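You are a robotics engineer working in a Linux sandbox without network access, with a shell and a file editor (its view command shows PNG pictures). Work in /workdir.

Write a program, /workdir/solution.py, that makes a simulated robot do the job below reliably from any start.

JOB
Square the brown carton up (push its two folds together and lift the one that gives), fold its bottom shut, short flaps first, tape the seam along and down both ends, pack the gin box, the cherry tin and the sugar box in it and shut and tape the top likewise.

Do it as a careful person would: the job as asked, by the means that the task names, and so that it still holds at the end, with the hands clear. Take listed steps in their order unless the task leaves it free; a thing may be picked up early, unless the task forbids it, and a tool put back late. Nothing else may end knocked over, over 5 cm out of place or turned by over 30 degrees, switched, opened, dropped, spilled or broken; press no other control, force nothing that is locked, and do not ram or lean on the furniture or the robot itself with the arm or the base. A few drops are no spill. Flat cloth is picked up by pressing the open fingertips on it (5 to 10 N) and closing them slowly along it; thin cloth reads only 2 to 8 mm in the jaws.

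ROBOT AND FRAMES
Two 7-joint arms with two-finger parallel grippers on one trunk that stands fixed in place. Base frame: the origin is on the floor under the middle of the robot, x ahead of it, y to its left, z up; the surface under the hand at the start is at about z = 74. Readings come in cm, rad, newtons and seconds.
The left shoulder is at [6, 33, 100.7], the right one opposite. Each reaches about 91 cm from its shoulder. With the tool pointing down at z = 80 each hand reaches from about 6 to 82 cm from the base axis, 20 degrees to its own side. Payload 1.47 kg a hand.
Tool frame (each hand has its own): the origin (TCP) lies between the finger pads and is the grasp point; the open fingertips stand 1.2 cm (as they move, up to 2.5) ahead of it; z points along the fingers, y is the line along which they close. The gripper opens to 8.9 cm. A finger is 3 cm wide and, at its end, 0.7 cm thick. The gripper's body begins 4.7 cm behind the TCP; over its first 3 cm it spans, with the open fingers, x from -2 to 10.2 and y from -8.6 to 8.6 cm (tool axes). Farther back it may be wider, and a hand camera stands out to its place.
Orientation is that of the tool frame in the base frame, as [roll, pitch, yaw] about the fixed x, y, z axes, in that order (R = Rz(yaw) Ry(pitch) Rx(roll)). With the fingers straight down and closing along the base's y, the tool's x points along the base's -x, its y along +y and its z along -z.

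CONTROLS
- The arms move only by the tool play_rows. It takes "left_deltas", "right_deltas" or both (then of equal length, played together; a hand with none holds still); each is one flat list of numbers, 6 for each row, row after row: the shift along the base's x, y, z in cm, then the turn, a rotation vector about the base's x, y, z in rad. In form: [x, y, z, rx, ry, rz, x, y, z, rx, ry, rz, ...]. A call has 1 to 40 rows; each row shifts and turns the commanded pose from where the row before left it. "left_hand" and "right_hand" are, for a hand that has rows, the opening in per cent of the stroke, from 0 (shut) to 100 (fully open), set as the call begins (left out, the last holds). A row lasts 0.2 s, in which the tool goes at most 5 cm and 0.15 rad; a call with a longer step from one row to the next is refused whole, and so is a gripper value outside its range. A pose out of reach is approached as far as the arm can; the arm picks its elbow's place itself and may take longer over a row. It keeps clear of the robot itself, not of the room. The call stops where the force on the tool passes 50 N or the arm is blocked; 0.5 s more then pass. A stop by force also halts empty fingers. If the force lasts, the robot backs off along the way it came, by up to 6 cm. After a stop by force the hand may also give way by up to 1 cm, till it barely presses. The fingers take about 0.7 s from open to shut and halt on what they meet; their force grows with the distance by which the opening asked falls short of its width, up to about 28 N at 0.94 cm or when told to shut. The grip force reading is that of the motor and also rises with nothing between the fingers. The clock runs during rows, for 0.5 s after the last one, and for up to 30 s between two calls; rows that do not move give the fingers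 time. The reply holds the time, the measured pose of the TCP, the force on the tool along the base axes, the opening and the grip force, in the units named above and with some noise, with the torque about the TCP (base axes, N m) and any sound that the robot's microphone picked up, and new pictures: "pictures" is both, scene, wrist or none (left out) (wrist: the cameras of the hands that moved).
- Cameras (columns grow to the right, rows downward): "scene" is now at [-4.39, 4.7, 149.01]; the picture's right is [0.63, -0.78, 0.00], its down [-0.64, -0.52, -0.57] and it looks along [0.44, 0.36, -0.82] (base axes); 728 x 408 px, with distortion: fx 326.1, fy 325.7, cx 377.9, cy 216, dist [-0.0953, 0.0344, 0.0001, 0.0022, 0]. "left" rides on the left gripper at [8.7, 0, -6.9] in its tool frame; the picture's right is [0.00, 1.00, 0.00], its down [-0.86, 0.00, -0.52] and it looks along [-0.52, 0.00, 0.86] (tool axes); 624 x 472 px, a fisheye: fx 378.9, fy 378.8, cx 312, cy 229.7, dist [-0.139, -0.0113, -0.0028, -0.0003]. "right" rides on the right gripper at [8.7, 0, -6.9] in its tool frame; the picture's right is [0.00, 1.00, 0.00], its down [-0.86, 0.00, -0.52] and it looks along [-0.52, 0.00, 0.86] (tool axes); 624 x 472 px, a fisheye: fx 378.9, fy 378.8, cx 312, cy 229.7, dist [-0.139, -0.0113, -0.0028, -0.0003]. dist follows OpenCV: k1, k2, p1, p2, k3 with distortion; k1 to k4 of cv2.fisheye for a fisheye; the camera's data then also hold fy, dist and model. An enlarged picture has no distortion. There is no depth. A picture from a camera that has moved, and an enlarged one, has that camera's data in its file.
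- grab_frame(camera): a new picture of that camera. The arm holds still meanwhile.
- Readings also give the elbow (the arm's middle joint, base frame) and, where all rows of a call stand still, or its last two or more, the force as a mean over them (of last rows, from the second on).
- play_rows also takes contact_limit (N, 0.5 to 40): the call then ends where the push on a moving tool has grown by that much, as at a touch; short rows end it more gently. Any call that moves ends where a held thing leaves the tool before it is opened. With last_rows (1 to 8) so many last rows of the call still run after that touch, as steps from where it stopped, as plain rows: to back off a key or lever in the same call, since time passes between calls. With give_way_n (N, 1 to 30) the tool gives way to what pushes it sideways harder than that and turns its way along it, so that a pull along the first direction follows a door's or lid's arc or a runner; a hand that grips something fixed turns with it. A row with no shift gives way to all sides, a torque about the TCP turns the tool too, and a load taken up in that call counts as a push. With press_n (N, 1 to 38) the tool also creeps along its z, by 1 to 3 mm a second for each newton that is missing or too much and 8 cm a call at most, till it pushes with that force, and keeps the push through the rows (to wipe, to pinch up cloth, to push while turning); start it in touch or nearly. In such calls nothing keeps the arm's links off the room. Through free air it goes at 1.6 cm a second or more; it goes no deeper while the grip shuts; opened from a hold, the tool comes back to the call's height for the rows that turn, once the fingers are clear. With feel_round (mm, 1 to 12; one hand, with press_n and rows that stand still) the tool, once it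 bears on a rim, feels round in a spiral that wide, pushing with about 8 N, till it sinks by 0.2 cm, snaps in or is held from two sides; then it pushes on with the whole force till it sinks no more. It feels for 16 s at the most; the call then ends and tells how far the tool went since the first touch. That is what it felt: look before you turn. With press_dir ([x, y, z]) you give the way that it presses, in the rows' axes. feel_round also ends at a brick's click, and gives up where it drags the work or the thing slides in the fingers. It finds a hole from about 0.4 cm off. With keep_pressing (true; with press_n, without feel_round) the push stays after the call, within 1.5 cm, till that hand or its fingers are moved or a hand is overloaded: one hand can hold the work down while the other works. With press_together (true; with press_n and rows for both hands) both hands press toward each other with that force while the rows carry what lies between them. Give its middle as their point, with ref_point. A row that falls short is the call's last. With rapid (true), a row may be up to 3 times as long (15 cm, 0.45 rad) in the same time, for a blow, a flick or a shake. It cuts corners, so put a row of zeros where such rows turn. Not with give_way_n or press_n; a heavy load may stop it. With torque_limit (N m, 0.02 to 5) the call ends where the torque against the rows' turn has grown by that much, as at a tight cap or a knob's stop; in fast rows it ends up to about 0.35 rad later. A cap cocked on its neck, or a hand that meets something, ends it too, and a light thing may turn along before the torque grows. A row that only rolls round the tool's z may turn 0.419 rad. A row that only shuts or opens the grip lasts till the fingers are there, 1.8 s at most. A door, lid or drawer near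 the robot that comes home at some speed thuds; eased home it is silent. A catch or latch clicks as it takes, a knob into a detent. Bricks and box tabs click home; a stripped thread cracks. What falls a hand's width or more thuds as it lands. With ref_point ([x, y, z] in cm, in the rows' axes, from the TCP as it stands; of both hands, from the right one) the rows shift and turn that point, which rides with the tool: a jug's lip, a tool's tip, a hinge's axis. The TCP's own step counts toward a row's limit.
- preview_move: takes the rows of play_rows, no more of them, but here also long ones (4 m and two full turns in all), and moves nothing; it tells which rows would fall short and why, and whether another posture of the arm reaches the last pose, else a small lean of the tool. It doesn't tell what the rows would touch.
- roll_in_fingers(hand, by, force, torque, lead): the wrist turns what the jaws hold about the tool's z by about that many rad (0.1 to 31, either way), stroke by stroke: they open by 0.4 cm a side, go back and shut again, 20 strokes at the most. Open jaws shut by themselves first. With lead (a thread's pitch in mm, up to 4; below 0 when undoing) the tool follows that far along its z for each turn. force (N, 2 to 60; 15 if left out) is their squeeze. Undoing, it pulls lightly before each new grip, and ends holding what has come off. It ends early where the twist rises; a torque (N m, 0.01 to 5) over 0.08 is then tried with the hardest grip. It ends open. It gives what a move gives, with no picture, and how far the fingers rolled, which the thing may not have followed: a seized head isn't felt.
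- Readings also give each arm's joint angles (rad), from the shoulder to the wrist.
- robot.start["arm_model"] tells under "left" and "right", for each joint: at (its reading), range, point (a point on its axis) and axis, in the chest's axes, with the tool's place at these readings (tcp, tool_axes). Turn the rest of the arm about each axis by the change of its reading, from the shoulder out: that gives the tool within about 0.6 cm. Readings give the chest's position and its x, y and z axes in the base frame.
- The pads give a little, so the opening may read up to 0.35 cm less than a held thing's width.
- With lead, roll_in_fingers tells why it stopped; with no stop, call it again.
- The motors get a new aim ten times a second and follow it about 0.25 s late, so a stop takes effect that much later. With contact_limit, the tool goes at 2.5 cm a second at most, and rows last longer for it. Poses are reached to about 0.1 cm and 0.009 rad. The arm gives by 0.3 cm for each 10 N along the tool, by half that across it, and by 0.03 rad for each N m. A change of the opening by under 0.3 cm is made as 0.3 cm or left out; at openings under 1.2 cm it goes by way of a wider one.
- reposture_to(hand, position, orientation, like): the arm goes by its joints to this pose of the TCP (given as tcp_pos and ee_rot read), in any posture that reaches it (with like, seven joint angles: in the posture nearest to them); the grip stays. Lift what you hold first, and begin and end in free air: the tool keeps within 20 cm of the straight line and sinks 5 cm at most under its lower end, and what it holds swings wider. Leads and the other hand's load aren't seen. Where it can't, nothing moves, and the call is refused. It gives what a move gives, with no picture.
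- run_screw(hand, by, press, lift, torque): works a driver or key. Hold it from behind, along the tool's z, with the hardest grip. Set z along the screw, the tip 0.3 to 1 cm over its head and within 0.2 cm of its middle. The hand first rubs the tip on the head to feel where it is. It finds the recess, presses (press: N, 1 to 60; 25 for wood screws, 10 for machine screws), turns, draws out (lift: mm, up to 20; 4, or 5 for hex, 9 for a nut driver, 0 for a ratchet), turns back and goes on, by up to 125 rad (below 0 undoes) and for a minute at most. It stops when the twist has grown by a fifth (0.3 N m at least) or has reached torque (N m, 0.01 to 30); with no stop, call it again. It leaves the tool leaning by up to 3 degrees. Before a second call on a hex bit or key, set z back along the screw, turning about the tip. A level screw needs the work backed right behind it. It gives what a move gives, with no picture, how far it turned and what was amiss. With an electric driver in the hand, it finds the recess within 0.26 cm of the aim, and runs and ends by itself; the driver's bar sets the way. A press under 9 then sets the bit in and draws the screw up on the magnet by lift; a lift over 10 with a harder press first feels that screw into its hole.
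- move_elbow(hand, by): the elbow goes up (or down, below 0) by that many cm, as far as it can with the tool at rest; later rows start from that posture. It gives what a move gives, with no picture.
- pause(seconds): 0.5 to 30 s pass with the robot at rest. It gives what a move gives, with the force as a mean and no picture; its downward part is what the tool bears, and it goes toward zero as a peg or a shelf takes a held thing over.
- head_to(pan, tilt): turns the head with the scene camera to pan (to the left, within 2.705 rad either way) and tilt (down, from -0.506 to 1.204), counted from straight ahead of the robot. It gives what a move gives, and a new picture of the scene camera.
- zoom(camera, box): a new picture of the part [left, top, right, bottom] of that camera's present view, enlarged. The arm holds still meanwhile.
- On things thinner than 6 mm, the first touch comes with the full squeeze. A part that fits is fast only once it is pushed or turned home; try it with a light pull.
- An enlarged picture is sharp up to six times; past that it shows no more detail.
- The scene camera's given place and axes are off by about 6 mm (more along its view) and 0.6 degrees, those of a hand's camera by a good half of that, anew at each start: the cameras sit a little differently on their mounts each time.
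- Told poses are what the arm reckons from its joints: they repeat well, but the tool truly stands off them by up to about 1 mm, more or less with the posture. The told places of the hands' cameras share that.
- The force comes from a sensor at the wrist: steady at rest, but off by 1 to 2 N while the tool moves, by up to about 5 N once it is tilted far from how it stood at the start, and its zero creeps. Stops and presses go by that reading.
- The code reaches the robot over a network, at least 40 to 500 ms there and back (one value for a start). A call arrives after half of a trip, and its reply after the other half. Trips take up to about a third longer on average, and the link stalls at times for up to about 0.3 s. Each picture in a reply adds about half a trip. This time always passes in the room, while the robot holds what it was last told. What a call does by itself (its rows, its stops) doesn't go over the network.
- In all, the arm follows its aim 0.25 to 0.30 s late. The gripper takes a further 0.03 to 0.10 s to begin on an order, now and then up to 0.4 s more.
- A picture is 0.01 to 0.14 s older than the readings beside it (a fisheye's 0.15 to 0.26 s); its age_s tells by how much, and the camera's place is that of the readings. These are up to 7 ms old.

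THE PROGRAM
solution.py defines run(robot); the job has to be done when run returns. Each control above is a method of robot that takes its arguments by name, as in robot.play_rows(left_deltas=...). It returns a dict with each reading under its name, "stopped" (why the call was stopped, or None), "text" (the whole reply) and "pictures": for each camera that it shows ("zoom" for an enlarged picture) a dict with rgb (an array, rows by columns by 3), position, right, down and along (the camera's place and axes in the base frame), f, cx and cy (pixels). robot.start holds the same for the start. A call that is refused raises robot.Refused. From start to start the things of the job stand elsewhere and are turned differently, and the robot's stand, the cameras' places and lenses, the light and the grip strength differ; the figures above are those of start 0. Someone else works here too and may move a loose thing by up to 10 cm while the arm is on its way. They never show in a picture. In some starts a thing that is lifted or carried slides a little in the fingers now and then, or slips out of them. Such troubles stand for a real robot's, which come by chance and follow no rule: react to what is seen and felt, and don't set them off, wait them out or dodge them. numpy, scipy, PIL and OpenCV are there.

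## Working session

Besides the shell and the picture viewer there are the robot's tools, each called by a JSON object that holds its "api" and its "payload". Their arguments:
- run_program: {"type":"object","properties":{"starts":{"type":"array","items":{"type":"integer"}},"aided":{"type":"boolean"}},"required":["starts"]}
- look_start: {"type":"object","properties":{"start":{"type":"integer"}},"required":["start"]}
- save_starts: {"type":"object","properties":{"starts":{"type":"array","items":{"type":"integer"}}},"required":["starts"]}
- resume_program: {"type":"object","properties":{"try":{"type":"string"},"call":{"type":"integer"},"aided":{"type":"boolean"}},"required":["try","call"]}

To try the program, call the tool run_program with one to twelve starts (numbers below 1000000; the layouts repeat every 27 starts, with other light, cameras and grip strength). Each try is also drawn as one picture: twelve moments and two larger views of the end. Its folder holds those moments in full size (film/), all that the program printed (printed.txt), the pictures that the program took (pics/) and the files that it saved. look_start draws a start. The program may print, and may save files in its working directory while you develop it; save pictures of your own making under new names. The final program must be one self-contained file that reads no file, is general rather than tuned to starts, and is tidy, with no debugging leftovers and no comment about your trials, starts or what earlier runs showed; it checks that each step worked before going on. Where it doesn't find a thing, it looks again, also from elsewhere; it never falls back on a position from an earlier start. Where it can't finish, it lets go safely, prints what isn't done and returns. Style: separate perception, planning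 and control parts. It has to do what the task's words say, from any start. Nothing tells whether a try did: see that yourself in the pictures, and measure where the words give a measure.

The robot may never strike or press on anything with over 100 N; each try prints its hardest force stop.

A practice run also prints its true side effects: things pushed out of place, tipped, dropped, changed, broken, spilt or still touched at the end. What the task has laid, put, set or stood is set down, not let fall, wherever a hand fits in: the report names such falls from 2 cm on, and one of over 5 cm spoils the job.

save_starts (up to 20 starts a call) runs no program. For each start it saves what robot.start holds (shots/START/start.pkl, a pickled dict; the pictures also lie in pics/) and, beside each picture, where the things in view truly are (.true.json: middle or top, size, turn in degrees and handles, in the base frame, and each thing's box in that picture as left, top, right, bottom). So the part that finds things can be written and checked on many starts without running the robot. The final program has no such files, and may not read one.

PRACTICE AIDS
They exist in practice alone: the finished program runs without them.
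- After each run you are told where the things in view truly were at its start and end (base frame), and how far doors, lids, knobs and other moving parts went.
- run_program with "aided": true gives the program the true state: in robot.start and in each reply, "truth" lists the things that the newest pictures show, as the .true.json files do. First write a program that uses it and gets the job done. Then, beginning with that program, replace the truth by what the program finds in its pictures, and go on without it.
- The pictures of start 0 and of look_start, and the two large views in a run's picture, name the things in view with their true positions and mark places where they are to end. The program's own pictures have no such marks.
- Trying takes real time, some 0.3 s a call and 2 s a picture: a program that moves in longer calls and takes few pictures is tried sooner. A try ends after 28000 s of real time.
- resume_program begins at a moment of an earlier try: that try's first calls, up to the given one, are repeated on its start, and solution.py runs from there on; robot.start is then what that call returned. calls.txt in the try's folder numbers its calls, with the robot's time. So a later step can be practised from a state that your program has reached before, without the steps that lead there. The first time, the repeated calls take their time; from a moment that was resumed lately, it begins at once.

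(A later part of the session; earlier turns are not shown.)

```bash
cd /workdir; cat src/p5_job.py
```

```text
# ================================================================ the job

TRIES = 7    # for each step


class Job:
    """The steps of the job. Each can be begun anew after a Trouble."""

    def __init__(self, robot):
        self.hands, self.eyes = Hands(robot), Eyes(robot)
        self.shape, self.spot = FLAT, None    # the carton
        self.seen_clearly = None              # its spot as last seen with the arms out of the way
        self.things = {}                      # where the goods and the tape gun lie, or were taken from
        self.seen_twice = None                # the spot of one of them that a second search has borne out
        self.packed, self.mirror = [], None   # the goods in the carton, and which way round their pattern lies
        self.gun_home = None                  # where the tape gun has to go back to
        self.gun_missed = False               # whether the last try to take hold of it failed

    @property
    def room(self):
        return self.hands.room

    # ---- getting about

    def obstacles(self):
        """What an arm has to stay out of when it swings: the low things on the table, and the carton."""
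        out = [Bulk(Spot(self.room.front + 45, 0, 0), (50, 200), 6)]
        if self.spot is not None:
            size = np.abs(self.shape.points).max(0)
            out.append(Bulk(self.spot, size[:2], size[2]))
        return out

    def swing(self, hand, way):
        self.hands.swing(hand, way, self.obstacles())

    def park(self, *hands):
        for hand in hands or HANDS:
            if gap(self.hands.aim[hand], PARK[hand])[0] > 2 and self.hands.holds(hand) != GUN:
                self.swing(hand, [PARK[hand]])

    def choose(self, plan, choices):
        """The first choice whose plan leaves the arms enough room, or else the one that leaves most."""
        margins = []
        for choice in choices:
            margins.append(self.hands.margin(ways_of(plan(choice))))
            if margins[-1] > 3:
                break
        log('choose', np.array(margins))
        return choices[int(np.argmax(margins))]

    def approach(self, plan, choices):
        """Brings the hands to the start of the best plan(choice), for where the carton is then; gives the choice."""
        for _ in range(3):
            choice = self.choose(plan, choices)
            ways = ways_of(plan(choice))
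            for hand in HANDS:
                if hand not in ways:
                    self.park(hand)
            for hand, way in ways.items():
                self.swing(hand, way)
            expected = self.spot
            self.find_carton()
            start = {hand: way[:1] for hand, way in ways_of(plan(choice)).items()}
            off = max(gap(self.hands.aim[hand], way[0])[0] for hand, way in start.items())
            if off < 4 and abs(self.spot.yaw - expected.yaw) < 10:
                if off > 0.6:
                    self.hands.move(start)
                return choice
        raise Trouble('the carton does not stay in its place')

    def withdraw(self):
        """Lets go of the carton and takes the hands clear of it."""
        hands = self.hands
        top = TABLE + max(bulk.top for bulk in self.obstacles())
        for hand in HANDS:
            if not hands.holds(hand) and hands.width(hand) < 1:
                hands.grip(hand, 2)
        hands.move({hand: [relieved(hands.aim[hand], hands.force(hand))] for hand in HANDS})
        with suppress(Trouble):
            hands.ease({hand: [lifted(hands.aim[hand], top + REACHES[hands.holds(hand)])] for hand in HANDS}, 20)
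        self.park()

    def let_go(self):
        """Sets down whatever the hands hold and takes them away."""
        for action in (self.withdraw, self.put_good_back, self.put_gun_back, self.park):
            try:
                action()
            except Trouble as trouble:
                print(f'While letting go: {trouble}.')

    # ---- looking

    def look(self, candidates, reach=11, swing=30):
        """How well each (shape, spot) fits, near that spot, to what the head camera sees."""
        points = np.vstack([spot.world(shape.points) for shape, spot in candidates])
        size, middle = np.ptp(points, axis=0), (points.min(0) + points.max(0)) / 2
        view = self.eyes.head(block(size + (2 * reach, 2 * reach, 0), middle))
        return [fit(view, shape, spot, reach, swing, self.hands.balls()) for shape, spot in candidates]

    def look_at_table(self):
        return self.eyes.head(block((66, 100, 6), (self.room.front + 23, self.room.left - 43, TABLE + 3)))

    def find_carton(self):
        """Looks where the carton is. With the arms in the picture, that may only show that it is still there."""
        [match] = self.look([(self.shape, self.spot)])
        check(self, match)
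        doubtful = match.hidden > 0.2 or self.spot is self.seen_clearly
        if doubtful and match.kept > 0.85 and (match.hidden > 0.2 or match.spot.distance(self.spot) < 2):
            return
        if doubtful or match.quality < 0.75:
            self.stand_back()
        else:
            self.spot = match.spot

    def stand_back(self):
        """Takes the hands away, for a clear look at the carton."""
        self.park()
        for reach, swing, needed in ((11, 30, 0.75), (20, 80, 0.6)):
            [match] = self.look([(self.shape, self.spot)], reach, swing)
            check(self, match)
            if match.quality > needed:
                self.spot = self.seen_clearly = match.spot
                return
        self.eyes.turn_head()
        raise Trouble('the carton is not to be seen in the shape that it should have')

    def identify(self, candidates):
        """Takes the carton to have that one of the (shape, spot) candidates which explains the picture best."""
        matches = self.look(candidates)
        best = int(np.argmax([match.weight() for match in matches]))
        log('identify', best, matches[best].spot, np.array([m.quality for m in matches]), np.array([m.cover / matches[best].cover for m in matches]))
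        self.shape, near = candidates[best]
        self.spot = matches[best].spot if matches[best].quality > 0.75 else near

    def confirm(self, after, target):
        """Makes sure that the carton has taken on the shape after, near the target."""
        self.identify([(after, target), (self.shape, self.spot)])
        if self.shape is not after:
            raise Trouble('the carton has stayed as it was')

    def look_round(self):
        """Takes note of things that have been moved."""
        view = self.look_at_table()
        for name, spot in self.things.items():
            match = fit(view, SHAPES[name], spot, 12, 45)
            if match.quality > 0.8 and match.spot.distance(spot) > 1:
                log('MOVED', name, spot, match.spot, match.quality)
                self.things[name] = match.spot

    def views_for(self, name):
        """Views in which to search for a thing: from the head, then from above the likeliest places."""
        self.park()
        yield self.look_at_table()
        hand = 'right' if name == GUN else 'left'
        for spot in (self.things[name], self.spot):
            self.swing(hand, [look_pose([spot.foot], self.room, -90 * SIDES[hand], self.obstacles())])
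            self.hands.grip(hand, STROKE)
            yield self.eyes.wrist(hand)

    def locate(self, name):
        """Searches for a thing that is not where it was; gives the shape in which it is seen."""
        for view in self.views_for(name):
            match = find_thing(view, name, self.room, 16)
            if name == GUN:
                match = max(match, fit(view, ON_EDGE, self.things[GUN], 4, 15), key=Match.weight)
            log('find', name, match.spot, match.quality, match.shape is UPTURNED, match.shape is ON_EDGE)
            if match.quality - match.hidden > 0.55:
                self.things[name] = match.spot
                return match.shape
        raise Trouble(f'the {name} is not to be seen')

    def sight(self, hand, name):
        """Looks at a thing from the hand that hovers over it. True if it still lies about where it was thought to."""
        expected = self.things[name]
        match = fit(self.eyes.wrist(hand), SHAPES[name], expected, 3, 12)
        log('sight', name, expected, match.spot, match.quality, match.hidden)
        off, trusted = match.spot.distance(expected), expected is self.seen_twice
        self.seen_twice = None
        if match.quality > (0.7 if name == GUN else 0.3 + 0.1 * off) and match.hidden < 0.3 and off < 3.5:
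            self.things[name] = match.spot
            return off < 1.5
        if trusted:
            return True
        shape = self.locate(name)
        if self.things[name].distance(expected) < 0.7:
            self.seen_twice = self.things[name]
        if name == GUN:
            self.set_gun_right(shape)
        return False

    def find_all(self):
        """Finds the table, the flat carton, the goods and the tape gun with the head camera."""
        room = self.hands.room = find_room(self.eyes.head())
        self.eyes.edges = room.front, room.left
        view = self.look_at_table()
        for name in SHAPES:
            match = find_thing(view, name, room)
            if match.quality < 0.55:
                raise Trouble(f'the {name} is not to be seen')
            self.things[name] = match.spot
        near = search(view, FLAT, (room.front - 8, room.back), (room.left - 80, room.left - 10))
        self.spot = fit(view, FLAT, near, 6, 45).spot
        return [('scene', view, name, middle_of(name, spot)) for name, spot in self.things.items()]

    def survey(self):
        """Finds everything, and sets the cameras right by seeing the same things from several sides."""
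        self.park()
        self.eyes.fix = dict.fromkeys(self.eyes.fix, np.zeros(6))
        self.eyes.turn_head()
        sightings, first = self.find_all(), dict(self.things)
        for hand, names in (('left', GOODS), ('right', [GUN])):
            for camera_side in (90, -90):
                points = [middle_of(name, first[name]) for name in names]
                self.swing(hand, [look_pose(points, self.room, camera_side, self.obstacles())])
                self.hands.grip(hand, STROKE)
                view = self.eyes.wrist(hand)
                for name in names:
                    match = fit(view, SHAPES[name], first[name], 5, 10)
                    if match.quality > 0.8:
                        sightings.append((hand, view, name, middle_of(name, match.spot)))
            self.park(hand)
        sightings += self.find_all()
        if any(first[name].distance(spot) > 1 for name, spot in self.things.items()):
            raise Trouble('something was moved while the cameras were being set')
        log('sightings', len(sightings))
        self.eyes.fix = calibrate(sightings)
        self.find_all()
        self.gun_home = self.things[GUN]
        check_all(self)

    # ---- making up the carton

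    def slide_flat(self):
        """Slides the flat carton to where the hands have room at its folds."""
        hands = self.hands
        for _ in range(2):
            target = flat_target(self.spot, self.room, bulks(self.things))
            log('flat', self.spot, target)
            if target is self.spot:
                return
            planned_from = self.spot
            pitch = self.approach(lambda pitch: plan_slide(self.spot, target, pitch), (0, 10, 20))
            if self.spot.distance(planned_from) < 2:
                plan = plan_slide(self.spot, target, pitch)
                hands.move(plan['near'], grip=dict(left=0, right=0))
                hands.ease(plan['down'])
                hands.drag(plan['slide'], 6)
                hands.move(plan['up'])
                self.spot = target
                self.find_carton()
            self.look_round()

    def raise_walls(self, pitch):
        hands, plan = self.hands, plan_square(self.shape, self.spot, pitch)
        hands.move(plan['near'], grip=dict(left=0, right=0))
        hands.ease(plan['down'])
        zero = hands.forces()
        hands.move(plan['push'], step=0.5)
        show(hands, 'push')
        if hands.squeeze(self.spot.across, zero) < 6 * squeezed(self.shape.angle):
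            raise Trouble('the folds are not between the hands')
        hands.move(plan['lift'], step=1.0)
        show(hands, 'lift'); truth(hands)
        plan = plan_square(self.shape, self.spot, pitch, hands.press(['right'], -Z, 14, 4.0, zero)['right'])
        show(hands, 'pressed'); truth(hands)
        hands.move(plan['leave'], step=2.0)
        show(hands, 'leave'); truth(hands)
        hands.move(plan['bend'], step=1.0)
        show(hands, 'bend'); truth(hands)
        if (hands.force('right') - zero['right'])[2] < 5:
            raise Trouble('the fold has slipped from the finger')
        hands.wait(6)
        hands.move(plan['back'], step=2)

    def square(self):
        if self.shape is FLAT:
            self.slide_flat()
        planned_from = self.spot
        pitch = self.approach(lambda pitch: plan_square(self.shape, self.spot, pitch), (0, 6, 12, 18))
        if self.spot.distance(planned_from) > 2:
            raise Trouble('the carton was moved')
        try:
            self.raise_walls(pitch)
            self.confirm(Carton(LYING, OPEN, OPEN), squared_spot(self.shape, self.spot))
        except Trouble:
            self.withdraw()
            self.identify([(shape, self.spot) for shape in [FLAT, *map(Sleeve, range(6, 79, 3))]])
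            raise

    def tip(self, after, target):
        """Sets the carton down at the target; tipped a quarter turn forward if after, its shape then, is another."""
        hands = self.hands
        angle, pitches = (0, (0, 12, 24)) if after is self.shape else (90, (60, 70, 50, 42, 34, 26, 78, 18))
        pitch = self.approach(lambda pitch: plan_tip(self.shape, self.spot, target, pitch, angle), pitches)
        plan = plan_tip(self.shape, self.spot, target, pitch, angle)
        hands.ease(plan['down'], grip=dict(left=CLAMP, right=CLAMP))
        zero = hands.forces()
        hands.move(plan['clamp'], step=0.5)
        show(hands, 'clamp')
        if hands.squeeze(self.spot.across, zero) < 4:
            raise Trouble('the carton is not between the hands')
        try:
            hands.move(plan['turn'], step=2, turn_step=0.1, carrying=True)
            hands.move(plan['lower'], step=0.5)
            show(hands, 'lower')
            if hands.squeeze(target.across, zero) < 3:
                raise Trouble('it has slipped from between the hands')
            hands.move(plan['release'], step=0.6)
            hands.move(plan['up'])
        except Trouble as trouble:
            print(f'While tipping the carton: {trouble}.')
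            self.withdraw()
            self.confirm(after, target)
        else:
            self.shape, self.spot = after, target
            self.find_carton()

    def stand_up(self):
        self.look_round()
< truncated lines 320-450 >
...N] = target
        snap(self)

    def tug_gun(self):
        """Pulls the tape gun out into the open and lets it lie flat, for it may be leaning on something."""
        hands, gun = self.hands, self.things[GUN]
        hold = self.choose(lambda hold: plan_tug(gun, self.gun_home, *hold), [(0, 180), (25, 0), (45, 0)])
        plan = plan_tug(gun, self.gun_home, *hold)
        log('tug', gun, hold)
        self.swing('right', ways_of(plan)['right'])
        hands.move(plan['over'], grip=dict(right=6))
        hands.move(plan['down'], contact_limit=4)
        hands.grip('right', 0)
        show(hands, 'tug'); snap(self)
        hands.move(plan['pull'], contact_limit=15, carrying=True)
        if hands.width('right') > GRIPS[GUN][1]:
            hands.move(plan['topple'], contact_limit=15, carrying=True)
        show(hands, 'tugged'); snap(self)
        hands.grip('right', 6)
        hands.move(dict(right=[backed(hands.aim['right'], 10)]))
        snap(self)

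    def set_gun_right(self, stance):
        """Lays the tape gun so that the hand can take it up for work. An upturned one is stood on its edge,
        where the hand can change over to its right side."""
        layout = partial(gun_layout, self.gun_home, self.room)
        if self.gun_missed:
            self.gun_missed = False
            self.tug_gun()
            stance = self.locate(GUN)
        if stance is not ON_EDGE and not self.can_take_gun():
            side = -1 if stance is UPTURNED else 1
            self.move_gun(stance, stance, [layout()], [(side, 0, 0), (side, 0, 180), (side, 25, 0), (side, 45, 0)])
        if stance is UPTURNED:
            self.move_gun(UPTURNED, ON_EDGE, [layout(30), layout(15), layout(0)], [(-1, 45, 0)])
            stance = self.locate(GUN)
        if stance is ON_EDGE:
            self.move_gun(ON_EDGE, RIGHT_SIDE_UP, [layout()], [(1, 45, 0)])

    def set_gun_down(self, down):
        """Lowers the tape gun till the table bears it, and lets go. It may hang lower than it was grasped."""
        hands, zero = self.hands, self.hands.forces()
        hands.move(down, contact_limit=8)
        hands.press(['right'], -Z, 4, 2 + gap(hands.aim['right'], down['right'][-1])[0], zero)
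        show(hands, 'laid')
        hands.release('right', 5.5)

    def hover_over_gun(self):
        """Brings the right hand over the tape gun, in a posture for taping, and sees that the gun lies ready there."""
        for _ in range(4):
            taking = ways_of(plan_gun(self.things[GUN], self.room))['right'][1:]
            whole = taking + ways_of(plan_tape(self.shape, self.spot))['right']
            self.swing('right', whole if self.hands.margin(dict(right=whole)) > 0 else taking)
            self.hands.grip('right', 5.5)
            if self.sight('right', GUN):
                return
        raise Trouble('the tape gun does not stay in its place')

    def take_gun(self):
        """Takes the tape gun up; gives its seat in the hand."""
        hands = self.hands
        self.hover_over_gun()
        plan = plan_gun(self.things[GUN], self.room)
        hands.move(plan['near'])
        self.gun_missed = True
        hands.ease(plan['down'], 5, slack=1.0)
        hands.press(['right'], -Z, 4, 1.6)
        hands.move(dict(right=[shifted(hands.aim['right'], Z * 0.33)]))    # the fingertips advance as they close
        hands.take('right', GUN, GUN_LOAD)
        self.gun_missed = False
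        show(hands, 'gripped')
        seat = self.gun_seat()
        hands.move(plan['up'], step=2.5)
        return seat

    def carry_gun(self, way):
        """Takes the gun to the start of the way: straight there, unless the arm needs another posture for the way."""
        if self.hands.can_follow('right', way):
            self.hands.move(dict(right=way[:1]), step=2.5, turn_step=0.1)
        else:
            log('The gun has to swing', self.hands.joints('right'))
            self.swing('right', way)

    def ready_gun(self):
        """Brings the gun beside the carton; gives the force read in free air, with it slanted and upright."""
        weights, plan = [], plan_tape(self.shape, self.spot)
        self.carry_gun(ways_of(plan)['right'])
        for stage in ('slanted', 'upright'):
            self.hands.move(plan[stage], step=2.5, turn_step=0.1, rest=3)
            weights.append((self.hands.aim['right'][1] @ GRASP_AXES.T, self.hands.force('right')))
        log('weights', weights[0][1], weights[1][1], self.hands.joints('right')); slip(self.hands)
        return weights

    def tape(self):
        """Holds the long flaps shut and lays a strip up the far wall, along the seam and down the near wall."""
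        hands = self.hands
        self.put_gun_back()
        self.stand_back()
        if hands.margin(ways_of(plan_tape(self.shape, self.spot))) < -2:
            self.tip(self.shape, self.taping_place())
            self.stand_back()
        seat = self.take_gun()
        roller = Roller(hands, self.ready_gun())
        pitch = self.approach(lambda pitch: plan_hold(self.shape, self.spot, pitch), (18, 26, 10))
        hold, plan = plan_hold(self.shape, self.spot, pitch), plan_tape(self.shape, self.spot)
        track = seam_track(self.shape, self.spot)
        hands.grip('left', 6)
        zero = hands.forces()
        hands.ease(hold['down'], 25)
        hands.ease(hold['shut'], 25, grip=dict(left=4))
        hands.press(['left'], -Z, 12, 1.0, zero)
        show(hands, 'held'); truth(hands)
        hands.move(plan['above'], step=2)
        slide = self.gun_seat() - seat
        log('seat', seat, slide)
        if not hands.holds('right') or np.hypot(slide[0] / 1.5, slide[2]) > 0.9:
            raise Trouble('the tape gun has slid in the fingers')
        hands.ease(plan['enter'], 4)
        if not roller.feel(track['far_wall'][:1]):
            raise Trouble('the roller does not meet the carton')
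        hands.heard('rip')
        roller.feel(track['far_wall'][1:])
        roller.climb(track['far_edge'])
        begun = hands.heard('rip')
        roller.feel(track['start'])
        self.shape = self.shape.with_flaps(SHUT)
        hands.move(hold['lift'], step=1.0, grip=dict(left=4.6))
        hands.move(hold['aside'], step=1.5, grip=dict(left=0))
        hands.press(['left'], -Z, 10, 3.0)
        show(hands, 'aside'); truth(hands); slip(hands)
        roller.feel(track['seam'])
        roller.run(track['near_edge'])
        roller.feel(track['near_wall'])
        slip(hands)
        cut = hands.heard('snap') or any(roller.run([mark]) or hands.heard('snap') for mark in track['cut'])
        hands.move(plan['leave'], step=2)
        hands.move(hold['up'])
        if not (begun and cut):
            raise Trouble('the tape was not cut' if begun else 'the tape did not take on the far wall')
        self.check_tape()

    def check_tape(self):
        self.stand_back()
        if min(taped_share(self.eyes.head(self.spot.world(self.shape.points * 1.2)), self.shape, self.spot)) < 0.7:
            raise Trouble('the strip is not all there')

    def put_gun_back(self):
        """Lays the gun down in its place, if the hand holds it. It may hang lower than it was grasped."""
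        hands = self.hands
        if not hands.holds('right'):
            return
        self.things[GUN] = self.gun_home
        plan = plan_gun(self.gun_home, self.room)
        hands.move(plan_tape(self.shape, self.spot)['slanted'], step=2.5, turn_step=0.1)
        self.carry_gun(ways_of(plan)['right'])
        hands.move(plan['over'], step=2.5)
        slip(hands)
        self.set_gun_down(plan['down'])
        hands.move({'right': plan['over']['right'][1:]})

    def return_gun(self):
        """Lays the gun where it was taken from; takes it up again if it has come to lie elsewhere."""
        for _ in range(3):
            self.put_gun_back()
            if not self.sight('right', GUN):
                self.hover_over_gun()
            gun, home = self.things[GUN], self.gun_home
            if gun.distance(home) < 3 and abs(wrap(gun.yaw - home.yaw)) < 15:
                return
            self.take_gun()
        raise Trouble('the tape gun is not back in its place')

    # ---- packing

    def tip_on_end(self):
        self.look_round()
        target = packing_target(self.room, bulks(self.things))
        self.tip(Carton(ON_END, OPEN, SHUT), Spot(max(target.x, 48), target.y, 0))

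    def tip_upright(self):
        self.tip(Carton(LENGTHWISE, OPEN, SHUT), packing_target(self.room, bulks(self.things)))

    def around(self, name):
        """All that stands round a good."""
        others = {other: spot for other, spot in self.things.items() if other != name}
        return bulks(others) + fixtures(self.room) + self.obstacles()[1:]

    def choose_grasp(self, name, spot, needed):
        """A way to take a good up at the spot that leaves the hand and the arm the needed room, if there is one."""
        for grasp in grasps(name, spot, self.around(name), needed)[:6]:
            if self.hands.margin(ways_of(plan_pick(name, grasp))) > 0.6 + needed:
                return grasp

    def choose_drag(self, name):
        """Which good to slide where, for the hand to get at the named one."""
        spot = self.things[name]
        for target in drag_targets(name, spot, self.room, self.around(name)):
            if self.choose_grasp(name, target, 1.5):
                return name, target
        for other in sorted(set(self.things) - {name, GUN}, key=lambda other: spot.distance(self.things[other])):
            start = self.things[other]
            for target in drag_targets(other, start, self.room, self.around(other)):
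                if target.distance(spot) > start.distance(spot) + 7:
                    return other, target
        raise Trouble(f'there is no getting at the {name}')

    def drag(self, name, target):
        hands = self.hands
        log('drag', name, self.things[name], target)
        slants = [(lean, pitch) for lean in (10, 22) for pitch in (10, 22, 34, 44)]
        slant = self.choose(lambda slant: plan_drag(name, self.things[name], target, *slant), slants)
        plan = plan_drag(name, self.things[name], target, *slant)
        self.swing('left', ways_of(plan)['left'])
        hands.move(plan['over'], grip=dict(left=STROKE))
        if self.sight('left', name):
            plan = plan_drag(name, self.things[name], target, *slant)
            hands.move(plan['near'], grip=dict(left=0), rest=3)
            hands.ease(plan['down'], 5, slack=1.0)
            hands.drag(plan['slide'], 6)
            self.things[name] = target
            hands.move(plan['up'])

    def pick(self, name):
        """Takes a good up, after making room for the hand if need be."""
        hands, opening = self.hands, GOODS[name][1] + 1.5
        for _ in range(8):
            grasp = self.choose_grasp(name, self.things[name], 0.4)
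            log('grasp', name, grasp)
            if grasp is None:
                self.drag(*self.choose_drag(name))
                continue
            plan = plan_pick(name, grasp)
            self.swing('left', ways_of(plan)['left'])
            hands.move(plan['over'], grip=dict(left=opening))
            if self.sight('left', name):
                break
            if self.in_carton(name):
                return
        else:
            raise Trouble(f'the {name} could not be got at')
        seen = self.things[name]
        self.things[name] = Spot(seen.x, seen.y, grasp.yaw + wrap(seen.yaw - grasp.yaw, SHAPES[name].period))
        plan = plan_pick(name, self.things[name])
        hands.move(plan['near'])
        hands.ease(plan['down'], 5)
        hands.take('left', name)
        hands.move(plan['up'])
        show(hands, 'picked'); in_hand(self, name)

    def put_good_back(self):
        hands, name = self.hands, self.hands.holds('left')
        if name is None:
            return
        plan = plan_pick(name, self.things[name])
        self.swing('left', ways_of(plan)['left'])
        hands.move(plan['over'])
        hands.move(plan['down'], contact_limit=4)
        hands.release('left', GOODS[name][1] + 1.5)
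        hands.move(plan['up'])

    def place(self, name):
        hands = self.hands
        self.approach(lambda _: plan_place(name, self.spot, self.mirror), [None])
        in_hand(self, name)
        plan = plan_place(name, self.spot, self.mirror)
        hands.move(plan['near'])
        hands.ease(plan['down'], 5, slack=1.5)
        show(hands, 'down')
        if not hands.holds('left'):
            raise Trouble(f'the {name} has slipped out')
        hands.release('left', GOODS[name][1] + 0.6)
        hands.move(plan['up'], step=2)
        self.things[name] = slot(name, self.spot, self.mirror)
        share = share_seen(self.eyes.wrist('left'), name, self.things[name], FLOOR)
        log('seen', share); goods(self)
        if share < 0.2:
            self.locate(name)

    def pack(self, name):
        self.put_good_back()
        self.stand_back()
        if self.mirror is None:
            self.mirror = max(MIRRORS, key=lambda mirror: min(
                self.hands.margin(ways_of(plan_place(good, self.spot, mirror))) for good in SLOTS))
        if not self.in_carton(name):
            self.pick(name)
        if self.hands.holds('left'):
            self.place(name)
        if not self.in_carton(name):
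            raise Trouble(f'the {name} is not in the carton')
        del self.things[name]
        self.packed.append(name)

    def in_carton(self, name):
        return np.all(np.abs(self.spot.local(self.things[name].foot)[:2]) < (LONG, SHORT))

    def parts(self):
        """The parts of the job in their order, each with its steps."""
        return [
            ('finding the things', [self.survey]),
            ('squaring the carton up', [self.square]),
            ('folding its bottom shut', [self.stand_up, self.fold_short_flaps, self.turn_for_taping,
                                         self.fold_long_flaps]),
            ('taping its bottom', [self.tape, self.return_gun]),
            ('turning it over', [self.tip_on_end, self.tip_upright]),
            *[(f'packing the {name}', [partial(self.pack, name)]) for name in SLOTS],
            ('folding its top shut', [self.turn_for_folding, self.fold_short_flaps, self.turn_for_taping,
                                      partial(self.fold_long_flap, 'right'), partial(self.fold_long_flap, 'left')]),
            ('taping its top', [self.tape, self.return_gun]),
            ('taking the hands away', [self.park]),
        ]

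    def achieve(self, step):
        """Does a step, and begins it anew if it runs into trouble."""
        for attempt in range(1, TRIES + 1):
            try:
                if attempt > 1:
                    self.withdraw()
                return step()
            except Trouble as trouble:
                if attempt == TRIES:
                    raise
                print(f'Beginning a step anew: {trouble}.')
                troubled(self)
```

```bash
cd /workdir; sed -n 315,455p src/p5_job.py
```

```text
            self.shape, self.spot = after, target
            self.find_carton()

    def stand_up(self):
        self.look_round()
        self.tip(Carton(CROSSWISE, OPEN, OPEN), folding_target(self.room, bulks(self.things)))

    def bend_flaps(self, plan_for, dwell, flaps):
        """Both hands bend a pair of flaps at once."""
        hands = self.hands
        plan = plan_for(self.approach(plan_for, (0, 5, 10)))
        hands.ease(plan['down'], grip=dict(left=0, right=0))
        zero = hands.forces()
        hands.ease(plan['bend'], 25, step=0.9)
        show(hands, 'bent'); truth(hands)
        if min(hands.force(hand)[2] - zero[hand][2] for hand in HANDS) < 1.5:
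            raise Trouble('a flap was missed')
        hands.wait(dwell)
        hands.move(plan['back'], step=1.5)
        hands.move(plan['up'])
        self.shape = self.shape.with_flaps(flaps)

    def fold_short_flaps(self):
        """Bends them well past level, as far as the goods allow, since they spring back."""
        deepest = 112 if self.packed else 130
        self.bend_flaps(lambda pitch: plan_short_flaps(self.shape, self.spot, pitch, deepest), 4, SHORTS_FOLDED)

    def fold_long_flaps(self):
        self.bend_flaps(lambda pitch: plan_long_flaps(self.shape, self.spot, pitch), 0.5, FOLDED)

    def fold_long_flap(self, hand):
        """Folds one long flap of the full carton; under the first, the other hand holds the short flaps down."""
        hands, first = self.hands, hand == 'right'
        self.stand_back()

        def plan_for(pitch):
            plan = plan_long_flap(self.shape, self.spot, hand, pitch)
            return {**plan, 'pin': ways_of(plan_pin(self.shape, self.spot))} if first else plan
        pitch = self.approach(plan_for, (12, 20, 4))
        pin = plan_pin(self.shape, self.spot)
        if first:
            hands.move(pin['near'], grip=dict(left=STROKE))
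            hands.ease(pin['down'], 15)
            show(hands, 'pinned')
        hands.ease(plan_for(pitch)['down'], grip={hand: 0})
        zero = hands.forces()
        plan = plan_long_flap(self.shape, self.spot, hand, pitch, hands.press([hand], -Z, 11, 1.4)[hand] - 0.2)
        hands.ease(plan['bend'], 16, step=0.8)
        show(hands, 'bent'); truth(hands)
        if hands.force(hand)[2] - zero[hand][2] < 1.5:
            raise Trouble('a flap was missed')
        hands.wait(2)
        hands.move(plan['back'], step=1.5)
        hands.move(plan['up'])
        if first:
            hands.move(pin['up'])
        self.shape = self.shape.with_flaps(ONE_LONG_FOLDED if first else FOLDED)

    def turn(self, stance, target):
        """Turns the carton a quarter round by a long flap, into the stance."""
        hands = self.hands
        if self.shape.stance is not stance:
            self.shape = Carton(stance, self.shape.flaps, self.shape.other_flaps)
            self.spot = Spot(self.spot.x, self.spot.y, self.spot.yaw - 90)
        pitch = self.approach(lambda pitch: plan_turn(self.shape, self.spot, target, pitch), (0, 12, 24))
        plan = plan_turn(self.shape, self.spot, target, pitch)
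        hands.grip('right', 4)
        hands.ease(plan['down'])
        if not 0.15 < hands.grip('right', 0) < 0.8:
            raise Trouble('the flap is not between the fingers')
        self.spot = self.spot.toward(target, 0.5)
        hands.move(plan['turn'], step=1.5, turn_step=0.1, carrying=True)
        show(hands, 'turned')
        hands.grip('right', 3)
        hands.move(plan['up'])
        self.spot = target
        self.find_carton()
        if self.spot.distance(target) > 3 or abs(self.spot.yaw - target.yaw) > 10:
            raise Trouble('the carton has not turned with the hand')

    def taping_place(self):
        self.look_round()
        shut = Carton(LENGTHWISE, SHUT, self.shape.other_flaps)

        def plan_for(spot):
            return {**plan_tape(shut, spot), 'hold': ways_of(plan_hold(shut, spot, 18))}
        return self.choose(plan_for, tape_targets(self.room, self.things))

    def turn_for_taping(self):
        self.turn(LENGTHWISE, self.taping_place())

    def turn_for_folding(self):
        self.turn(CROSSWISE, folding_target(self.room, bulks(self.things)))

    # ---- taping

    def gun_seat(self):
        """How far off its planned place in the hand the tape gun is seen."""
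        place, tool = self.hands.pose('right')
        axes = tool @ GRASP_AXES.T
        return hub_offset(self.eyes.wrist('right'), place - axes @ GRASP, axes)

    def clear_of_carton(self, plan):
        return clearance(hand_points(plan['down']['right'][0], 5.5), self.obstacles()[1:]) > 0.5

    def can_take_gun(self):
        """Whether the tape gun lies so that the hand can take it up for work."""
        gun, home = self.things[GUN], self.gun_home
        plan = plan_gun(gun, self.room)
        return (abs(wrap(gun.yaw)) < 45 and gun.y > home.y - 7 and self.clear_of_carton(plan)
                and self.hands.margin(ways_of(plan)) > 0)

    def move_gun(self, stance, after, targets, holds):
        """Sets the tape gun down anew: from its stance into another, at one of the targets, by one of the holds."""
        hands, gun = self.hands, self.things[GUN]
        holds = [hold for hold in holds if self.clear_of_carton(plan_handle(stance, gun, *hold))] or holds
        hold = self.choose(lambda hold: plan_handle(stance, gun, *hold), holds)
        target = self.choose(lambda target: plan_handle(after, target, *hold), targets)
        take, lay = plan_handle(stance, gun, *hold), plan_handle(after, target, *hold)
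        log('move gun', gun, target, hold)
        taking, laying = ways_of(take)['right'], lay['up']['right'] + ways_of(lay)['right'][::-1][1:]
        self.swing('right', taking + laying if hands.margin(dict(right=taking + laying)) > 0 else taking)
        hands.move(take['over'], grip=dict(right=5.5))
        hands.move(take['near'], rest=2)
        self.gun_missed = True
        hands.ease(take['down'], 4, slack=1.0)
        hands.take('right', GUN, loose_load(stance, gun, hands.aim['right']))
        self.gun_missed = False
        hands.move(take['up'], step=2, carrying=True)
        show(hands, 'lifted'); snap(self)
        self.carry_gun(laying)
        show(hands, 'swung'); snap(self)
        self.set_gun_down(lay['down'])
        snap(self)
        hands.move({'right': lay['over']['right'][::-1]})
        self.things[GUN] = target
        snap(self)

    def tug_gun(self):
        """Pulls the tape gun out into the open and lets it lie flat, for it may be leaning on something."""
        hands, gun = self.hands, self.things[GUN]
```

```bash
cd /workdir; cat src/p4_control.py; cat src/dbg.py; cat dev/exp_flip.py
```

```text
# ================================================================ control

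class Hands:
    """Moves the two hands and keeps track of the poses that they are told to hold."""

    def __init__(self, robot):
        self.robot, self.reply = robot, robot.start
        self.arms = {hand: Arm(robot.start, hand) for hand in HANDS}
        self.aim = {hand: self.pose(hand) for hand in HANDS}
        self.room = Room(front=20.0, left=max(45.0, self.pose('left')[0][1] + 10.5), leaflet=Spot(62, 15, 0))
        self.held, self.sounds = dict.fromkeys(HANDS), ''

    def pose(self, hand):
        return (np.array(self.reply[hand + '_tcp_pos'], float),
                Rotation.from_euler('xyz', self.reply[hand + '_ee_rot']).as_matrix())

    def force(self, hand):
        return np.array(self.reply[hand + '_wrist_force'], float)

    def forces(self):
        return {hand: self.force(hand) for hand in HANDS}

    def squeeze(self, across, zero):
        """The lesser of the forces with which the two hands push toward each other."""
        return min((self.force(hand) - zero[hand]) @ across * SIDES[hand] for hand in HANDS)

    def width(self, hand):
        return self.reply[hand + '_gripper_width']

    def joints(self, hand):
        return np.array(self.reply[hand + '_joint angles'], float)

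    def balls(self, hands=HANDS, wider=1.0):
        """Balls that hold the arms as they stand."""
        groups = [group for hand in hands for group in self.arms[hand].balls(self.joints(hand)[None])]
        centres, radii = zip(*groups)
        return Balls(np.concatenate(centres, 1)[0], np.hstack(radii) + wider)

    def note(self, hand, name, load=LIGHT_LOAD):
        """Notes what the hand holds from now on."""
        self.held[hand], self.arms[hand].load = name, load

    def fits(self, hand, name, slack=0.0):
        least, most = GRIPS[name]
        return least - slack < self.width(hand) < most + slack

    def holds(self, hand):
        """The name of what the hand holds, unless that has slipped out."""
        if self.held[hand] and not self.fits(hand, self.held[hand], 0.4):
            self.note(hand, None)
        return self.held[hand]

    def heard(self, sound):
        """Whether the sound came since this was last asked."""
        sounds, self.sounds = self.sounds, ''
        return sound in sounds

    def call(self, control, **arguments):
        try:
            self.reply = getattr(self.robot, control)(**arguments)
        except self.robot.Refused as refusal:
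            raise Trouble(f'a move was refused: {refusal}')
        self.sounds += ' '.join(line for line in self.reply['text'].split('\n') if 'heard' in line)

    def wait(self, seconds):
        self.call('pause', seconds=seconds)

    def rows(self, ways, step, turn_step):
        """Cuts the ways into rows, as many for one hand as for the other; and gives the leg that each row is in."""
        now, rows, legs = dict(self.aim), {hand: [] for hand in ways}, []
        for leg, poses in enumerate(zip(*ways.values())):
            deltas = {hand: np.r_[pose[0] - now[hand][0], rotvec(pose[1] @ now[hand][1].T)]
                      for hand, pose in zip(ways, poses)}
            count = max(max(np.linalg.norm(d[:3]) / step, np.linalg.norm(d[3:]) / turn_step) for d in deltas.values())
            count = max(1, int(np.ceil(count - 1e-6)))
            legs += [leg] * count
            for hand, pose in zip(ways, poses):
                rows[hand] += [deltas[hand] / count] * count
                now[hand] = pose
        return rows, legs

    def move(self, ways, step=3.0, turn_step=0.14, rest=0, grip=None, carrying=False, **options):
        """The hands go through their lists of poses in step. False if a touch ended the move."""
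        for hand, way in ways.items():
            if self.arms[hand].would_touch(self.joints(hand), [self.aim[hand]] + way, self.room):
                raise Trouble(f'the {hand} arm has no room for its next move')
        rows, legs = self.rows(ways, step, turn_step)
        rows = {hand: np.array(r + [np.zeros(6)] * rest) for hand, r in rows.items()}
        for hand, width in (grip or {}).items():
            options[hand + '_hand'] = float(np.clip(width / STROKE * 100, 0, 100))
        for first in range(0, len(legs) + rest, 40):
            part = {hand + '_deltas': r[first:first + 40].ravel().round(5).tolist() for hand, r in rows.items()}
            self.call('play_rows', **part, **options)
            stopped = self.reply['stopped'] or ('out of reach' if 'commanded pose' in self.reply['text'] else None)
            if not stopped:
                continue
            self.aim = {hand: self.pose(hand) for hand in HANDS}
            log('STOP', self.reply['stopped'] or self.reply['text'][-400:]); show(self, 'at')
            if 'as much as was asked' in stopped:
                return False
            parted = re.search(r'row (\d+) \((\w+) hand\): the held thing left', stopped)
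            if not parted or carrying or self.held[parted[2]]:
                raise Trouble(f'a move did not get to its end: {stopped}')
            # The fingers have only parted from card that they were pressing on.
            leg = legs[min(first + int(parted[1]), len(legs)) - 1]
            return self.move({hand: way[leg:] for hand, way in ways.items()}, step, turn_step, rest, **options)
        if any(gap(self.pose(hand), way[-1])[0] > 3.5 for hand, way in ways.items()):
            self.aim = {hand: self.pose(hand) for hand in HANDS}
            log('SOUND short', self.reply['text'], options); show(self, 'at')
            raise Trouble('a move has ended short')
        self.aim.update({hand: way[-1] for hand, way in ways.items()})
        return True

    def ease(self, ways, limit=8, slack=0.5, **options):
        """Goes slowly, and no further than to something that is in the way; that may lie slack from the end."""
        if not self.move(ways, contact_limit=limit, **options):
            if max(gap(self.aim[hand], way[-1])[0] for hand, way in ways.items()) > slack:
                raise Trouble('something is in the way of a hand')

    def grip(self, hand, width):
        """Opens or shuts the fingers where they are; gives the opening that they reach."""
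        self.move({hand: [self.aim[hand]]}, grip={hand: width}, rest=4)
        return self.width(hand)

    def take(self, hand, name, load=LIGHT_LOAD):
        """Shuts the fingers on the named thing; opens them again if it is not between them."""
        opening = self.width(hand)
        self.note(hand, name, load)
        self.grip(hand, 0)
        if not self.fits(hand, name):
            log('missed with', self.width(hand))
            self.release(hand, opening)
            raise Trouble(f'the {name} is not between the fingers')

    def release(self, hand, width):
        self.grip(hand, width)
        self.note(hand, None)

    def press(self, hands, way, force, reach, zero=None):
        """Steps along the way till each hand pushes with the force; gives how far each went."""
        zero, gone = zero or self.forces(), dict.fromkeys(hands, 0.0)
        while True:
            missing = {hand: force + (self.force(hand) - zero[hand]) @ way for hand in hands}
            steps = {hand: min(lack / 28, 0.3) if lack > 1.5 else 0.0 for hand, lack in missing.items()}
            if not any(steps.values()):
                return gone
            gone = {hand: gone[hand] + steps[hand] for hand in hands}
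            if max(gone.values()) > reach:
                raise Trouble('there was nothing to press on')
            self.move({hand: [shifted(self.aim[hand], way * steps[hand])] for hand in hands})

    def drag(self, ways, force):
        """Presses down with the force and goes along the level ways."""
        zero = self.forces()
        for poses in zip(*ways.values()):
            self.press(ways, -Z, force, 2.0, zero)
            self.move({hand: [(at_height(place, self.aim[hand][0][2]), tool)]
                       for hand, (place, tool) in zip(ways, poses)}, step=1.2)
            show(self, 'drag')

    def margin(self, ways):
        """The least free room (cm) that the arms have on the ways, each in its best posture."""
        return min(self.arms[hand].best_posture(way, self.room)[0] for hand, way in ways.items())

    def can_follow(self, hand, way):
        """Whether the arm, as it stands, can follow the way in straight lines."""
        rows = self.rows({hand: way}, np.inf, np.inf)[0][hand]
        return 'every row is in reach' in self.robot.preview_move(**{hand + '_deltas': np.ravel(rows).tolist()})['text']

    def reposture(self, hand, pose, posture):
        """Goes by the joints to the pose, in the posture; if the robot finds no way to that, in one of its choice."""
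        goal = dict(hand=hand, position=pose[0].tolist(),
                    orientation=Rotation.from_matrix(pose[1]).as_euler('xyz').tolist())
        try:
            self.call('reposture_to', like=posture.tolist(), **goal)
        except Trouble:
            log('The posture was refused', hand, self.joints(hand), posture)
            self.call('reposture_to', **goal)
        self.aim[hand] = self.pose(hand)
        if self.reply['stopped']:
            raise Trouble(f'a move did not get to its end: {self.reply["stopped"]}')

    def swing(self, hand, way, obstacles):
        """Goes by the joints to the way's first pose, in a posture from which the whole way can be followed."""
        obstacles = obstacles + [self.balls([other for other in HANDS if other != hand], -2)]
        route = plan_route(self.arms[hand], self.aim[hand], self.joints(hand), way, self.room, obstacles, STOPS[hand])
        for swing in route:
            swung(hand, swing.margin, swing.posture, len(route))
            if swing.margin < -3:
                raise Trouble(f'the {hand} arm has no posture for its next move')
            if gap(swing.start, self.aim[hand])[0] > 0.3:
                self.move({hand: [swing.start]}, step=4)
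            self.reposture(hand, swing.end, swing.posture)
        if gap(self.aim[hand], way[0])[0] > 0.3:
            self.move({hand: way[:1]}, step=4)


class Roller:
    """Rolls the tape gun along marks with their forces, and learns from these how far off the roller is."""

    def __init__(self, hands, weights):
        self.hands, self.error = hands, np.zeros(3)
        self.weights = weights    # (the gun's axes, the force read in free air) for two leans

    def force(self, axes):
        (first, first_force), (last, last_force) = self.weights
        share = (axes[2, 1] - first[2, 1]) / (last[2, 1] - first[2, 1])
        return self.hands.force('right') - first_force - (last_force - first_force) * share

    def run(self, marks, rest=0):
        self.hands.move(dict(right=[mark.pressing(self.error) for mark in marks]), step=0.8, turn_step=0.06, rest=rest)
        rolled(self, marks[-1])

    def feel(self, marks):
        """Stops at each mark till the roller presses as it should. False if it never did at one of them."""
        return all([any(self.adjust(mark) for _ in range(8)) for mark in marks])

    def adjust(self, mark):
        self.run([mark], rest=3)
        force = self.force(mark.axes)
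        lack = mark.force - force @ mark.normal
        on_edge = abs(force @ np.cross(mark.normal, mark.axes[:, 2])) > 3
        off = 0.4 if on_edge else -0.7 * lack * (mark.normal @ gun_give(mark.axes) @ mark.normal)
        self.error = np.clip(self.error + mark.normal * off, -1.8, 1.8)
        return not on_edge and -0.4 * mark.force < lack < 0.15 * mark.force

    def climb(self, marks):
        """Goes up round an edge; there the direction of the force tells how high the roller is."""
        for mark in marks:
            for _ in range(4):
                self.run([mark], rest=3)
                force = self.force(mark.axes)
                too_high = ROLLER_RADIUS * (unit(force) - mark.normal)[2] if np.linalg.norm(force) > 2.5 else 0.4
                self.error[2] -= 0.7 * too_high
                if abs(too_high) < 0.25:
                    break

import pickle, base64, time, traceback, sys, builtins
_LOG=[None]
def print(*a,file=None):
    if _LOG[0] is None: _LOG[0]=open('log.txt','w',buffering=1)
    builtins.print(*a,file=_LOG[0])
    s=' '.join(map(str,a))
    if s.startswith(('Begin','FAILED','END','TRUE','MOVED','SOUND','While','The ')): builtins.print(s[:200])
np.set_printoptions(precision=2,suppress=True,linewidth=200)
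def _f(x):
    if isinstance(x,(float,np.floating)): return round(float(x),2)
    if isinstance(x,Spot): return '(%.1f %.1f %.1f)'%(x.x,x.y,x.yaw)
    return x
def log(*a): print(*[_f(x) for x in a])
def show(h,tag=''):
    L=h.reply
    print(tag,'t',L['time_s'],*[f"| {k[0]} {L[k+'_tcp_pos']} F{L[k+'_wrist_force']} w{L[k+'_gripper_width']}" for k in HANDS])
def _T(r): return {t['name']:t for t in r.get('truth',[])}
def _tl(T):
    s=' '.join(f"{n[13:].replace(' flap','').replace('bottom','B').replace('top','T').replace(' ','').replace('wall','W').replace('front','f').replace('back','b').replace('left','l').replace('right','r')}={t['now']:.0f}" for n,t in sorted(T.items()) if 'now' in t and abs(t['now'])>1.5)
    c=T.get('brown carton'); return s+' | '+str(c and (c['centre'],c['yaw'],c['tilt']))
def truth(h,tag='',cam='scene',quiet=False):
    if not AIDED[0]: return {}
    T=_T(h.robot.grab_frame(camera=cam))
    if not quiet: print('  #',tag,_tl(T))
    return T
def check(job,m):
    spot=m.spot if m else job.spot
    T=_T(job.eyes.robot.last); o=''
    W=[T.get('brown carton'+n) for n in ('',' back wall',' left wall',' right wall')]
    for a,b in ((0,1),(2,3)):
        if W[a] and W[b] and isinstance(job.shape,Carton):
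            c=(np.array(W[a]['centre'])+W[b]['centre'])/2; o='err %.2f %.2f z%.1f yaw %.1f'%(spot.x-c[0],spot.y-c[1],c[2],wrap(spot.yaw-bearing(np.array(W[a]['centre'])-W[b]['centre']),90))
    if isinstance(job.shape,Sleeve) and W[0]:
        y=W[0]['yaw']; c=np.array(W[0]['centre'])+heading(y)*8.1; o='err %.2f %.2f yaw %.1f'%(spot.x-c[0],spot.y-c[1],wrap(spot.yaw-y,90))
    log('carton',job.spot,'->',spot,m and 'q%.2f h%.2f k%.2f'%(m.quality,m.hidden,m.kept),o)
def check_all(job):
    T=_T(job.eyes.robot.last); log('room',job.room.front,job.room.left,job.room.leaflet,'fix',*job.eyes.fix.values())
    for n,p in job.things.items():
        t=T.get('red '+n if n==GUN else n)
        if t: b=t['handles'][0] if n==GUN else t['centre']; log(' ',n,p,'err',p.x-b[0],p.y-b[1],wrap(p.yaw-t['yaw'],SHAPES[n].period))
    check(job,None)
def goods(job):
    T=_T(job.eyes.robot.last)
    for n in GOODS:
        if n in T: log('  ',n,job.spot.local(np.array(T[n]['centre'])),wrap(T[n]['yaw']-job.spot.yaw,180),T[n]['tilt'])
def slip(h):
    if not AIDED[0]: return
    t=_T(h.robot.grab_frame(camera='right')).get('red tape gun')
    if not t: print('  slip: no gun'); return
    p,R=h.pose('right'); F=R@GRASP_AXES.T
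    c=F.T@(np.array(t['centre'])-p)+GRASP; g=F.T@(np.array(t['handles'][0])-p)+GRASP; d=c-g
    print('  slip h',g,'about v %.1f about w %.1f'%(np.degrees(np.arctan2(d[2],d[0])),np.degrees(np.arctan2(d[1],d[0]))-10.4))
def swung(hand,margin,q,n):
    if margin<1 or n>1: log('swing',hand,margin,q,n)
def rolled(r,mark):
    h=r.hands; o=[l for l in h.reply['text'].split('\n') if 'heard' in l]
    log('  roll',mark.point,round(float(np.degrees(np.arcsin(mark.axes[2,1])))),'F',r.force(mark.axes),'err',r.error,*o)
def in_hand(job,name):
    if not AIDED[0]: return
    h=job.hands; t=_T(h.robot.grab_frame(camera='left')).get(name)
    if t:
        p,R=h.pose('left'); p0,R0=hold_pose(name,Spot(0,0,0)); d=R0@R.T@(np.array(t['centre'])-p)+p0-Z*(TABLE+GOODS[name][2]/2)
        log('  in hand',d,'yaw',wrap(t['yaw']-bearing(R[:,0]),180),'tilt',t['tilt'])
def snap(job):
    t=_T(job.eyes.robot.grab_frame(camera='scene')).get('red tape gun'); print('  gun',t and (t['centre'],t['yaw'],t['tilt'],t['handles']))
def troubled(job):
    print(traceback.format_exc(limit=-2)); show(job.hands,'TROUBLE'); truth(job.hands,'TROUBLE')
AIDED=[False]; FRESH=0
class Proxy:
    def __init__(s,robot,n): s.r=robot; s.n=n; s.start=s.last=robot.start; s.Refused=robot.Refused; AIDED[0]='truth' in robot.start; s.seen={}; s.job=None; s.quiet=set()
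    def __getattr__(s,k):
        f=getattr(s.r,k)
        def g(**kw):
            s.n+=1; s.last=r=f(**kw)
            if k=='preview_move':
                if 'every row is in' not in r['text']: print('preview',r['text'][:500])
                return r
            for l in r['text'].split('\n'):
                if 'leant' in l: print('SOUND',s.n,l,r.get('left_joint angles'),r.get('right_joint angles'))
                if 'heard' in l and not set(l[6:].replace(',',' ').split())<={'rip','snap'}: print('SOUND',s.n,l)
            if k in('play_rows','reposture_to') and s.job.things:
                for hd in HANDS:
                    q=np.array([r[hd+'_joint angles']]); G=s.job.hands.arms[hd].balls(q); c=np.concatenate([g[0] for g in G],1); rr=np.concatenate([g[1] for g in G])
                    for nm,b in zip(('leaf','win'),fixtures(s.job.room)):
                        d=(b.distance(c)-rr)[0]+.5
                        if d.min()<0.7: print('  close',s.n,hd,nm,'ball',d.argmin(),round(d.min(),1),q[0])
            for n,t in _T(r).items():
                if n in GOODS or n=='red tape gun':
                    if sys._getframe(4).f_code.co_name=='drag' or sys._getframe(5).f_code.co_name=='drag': s.quiet.add(n)
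                    c=np.array(t['centre']); m=n.replace('red ','')
                    if n in s.seen and np.linalg.norm(c-s.seen[n])>1 and m not in s.job.hands.held.values() and m not in s.job.packed and m not in s.quiet: print('TRUE MOVE',s.n,n,s.seen[n],c,t['yaw'],t['tilt'])
                    s.seen[n]=c; s.quiet.discard(m)
            s.quiet|=set(s.job.hands.held.values())
            return r
        return g
def run(robot):
    robot=Proxy(robot,0); job=robot.job=Job(robot); first=0; notes=[]
    if CK:
        ck=pickle.loads(base64.b64decode(CK)); robot.n=ck['n']; first=ck['k']+1
        mk=lambda v: Spot(*v)
        st=lambda m:[s for s in (LYING,CROSSWISE,LENGTHWISE,ON_END) if np.allclose(s,m)][0]
        job.things={n:mk(v) for n,v in ck['things'].items()}; job.spot=mk(ck['spot']); job.shape=FLAT if ck['shape'] is None else Carton(st(ck['shape'][0]),*ck['shape'][1:])
        r=ck['room']; job.hands.room=Room(r[0],r[1],mk(r[2])); job.hands.aim=ck['aim']; job.eyes.edges=r[:2]; job.eyes.fix=ck['fix']; job.eyes.wide=dict(ck['wide'],rgb=np.zeros(ck['wide']['rgb'],np.uint8))
        if FRESH: job.hands.aim={h:job.hands.pose(h) for h in HANDS}; robot.n=FRESH
        for k,v in ck['more'].items(): setattr(job,k,v)
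        job.gun_home=mk(ck['home']) if 'home' in ck else job.things[GUN]
        if ck['k'] in (6,18): job.hands.note('right',GUN,GUN_LOAD)
    steps=[s for _,part in job.parts() for s in part]; T0=time.time()
    for k in range(first,len(steps)):
        step=steps[k]; name=getattr(step,'__name__',None) or step.func.__name__+' '+step.args[0]; t0=time.time(); print('==',k,name,'call',robot.n,'t',job.hands.reply['time_s'])
        try: job.achieve(step)
        except Exception:
            print(traceback.format_exc(limit=-3)); truth(job.hands,'FAILED'); print('FAILED in',k,name); job.let_go(); break
        t=lambda p:(p.x,p.y,p.yaw)
        pickle.dump(dict(n=robot.n,k=k,things={n:t(p) for n,p in job.things.items()},spot=t(job.spot),shape=None if job.shape is FLAT else (job.shape.stance,job.shape.flaps,job.shape.other_flaps),
            room=(job.room.front,job.room.left,t(job.room.leaflet)),aim=job.hands.aim,fix=job.eyes.fix,wide={**{a:b for a,b in job.eyes.wide.items() if a!='rgb'},'rgb':job.eyes.wide['rgb'].shape},
            home=t(job.gun_home),more=dict(packed=job.packed,mirror=job.mirror)),open(f'ck{k}.pkl','wb'))
        if k==LAST: break
    if 'EXP' in globals():
        try: EXP(job)
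        except Exception: print(traceback.format_exc(limit=-3)); print('FAILED exp')
    print('END after',k,name,'call',robot.n,'real %.0f'%(time.time()-T0))
def EXP(job):
    job.park(); room,home=job.room,job.gun_home; layout=partial(gun_layout,home,room)
    print('== flip'); job.move_gun(RIGHT_SIDE_UP,ON_EDGE,[layout(30)],[(1,45,0)]); job.park()
    [m]=job.look([(ON_EDGE,job.things[GUN])],4,15); log('on edge',job.things[GUN],m.spot,m.quality); job.things[GUN]=m.spot
    job.move_gun(ON_EDGE,UPTURNED,[layout()],[(-1,45,0)]); job.park()
    m=find_thing(job.look_at_table(),GUN,job.room,16); log('found',m.spot,m.quality,m.shape is UPTURNED); job.things[GUN]=m.spot
    job.move_gun(UPTURNED,UPTURNED,[Spot(room.front+29,home.y+2,-172)],[(-1,0,0),(-1,0,180)]); job.things[GUN]=job.gun_home
    print('== rescue'); job.achieve(job.return_gun); snap(job)
```

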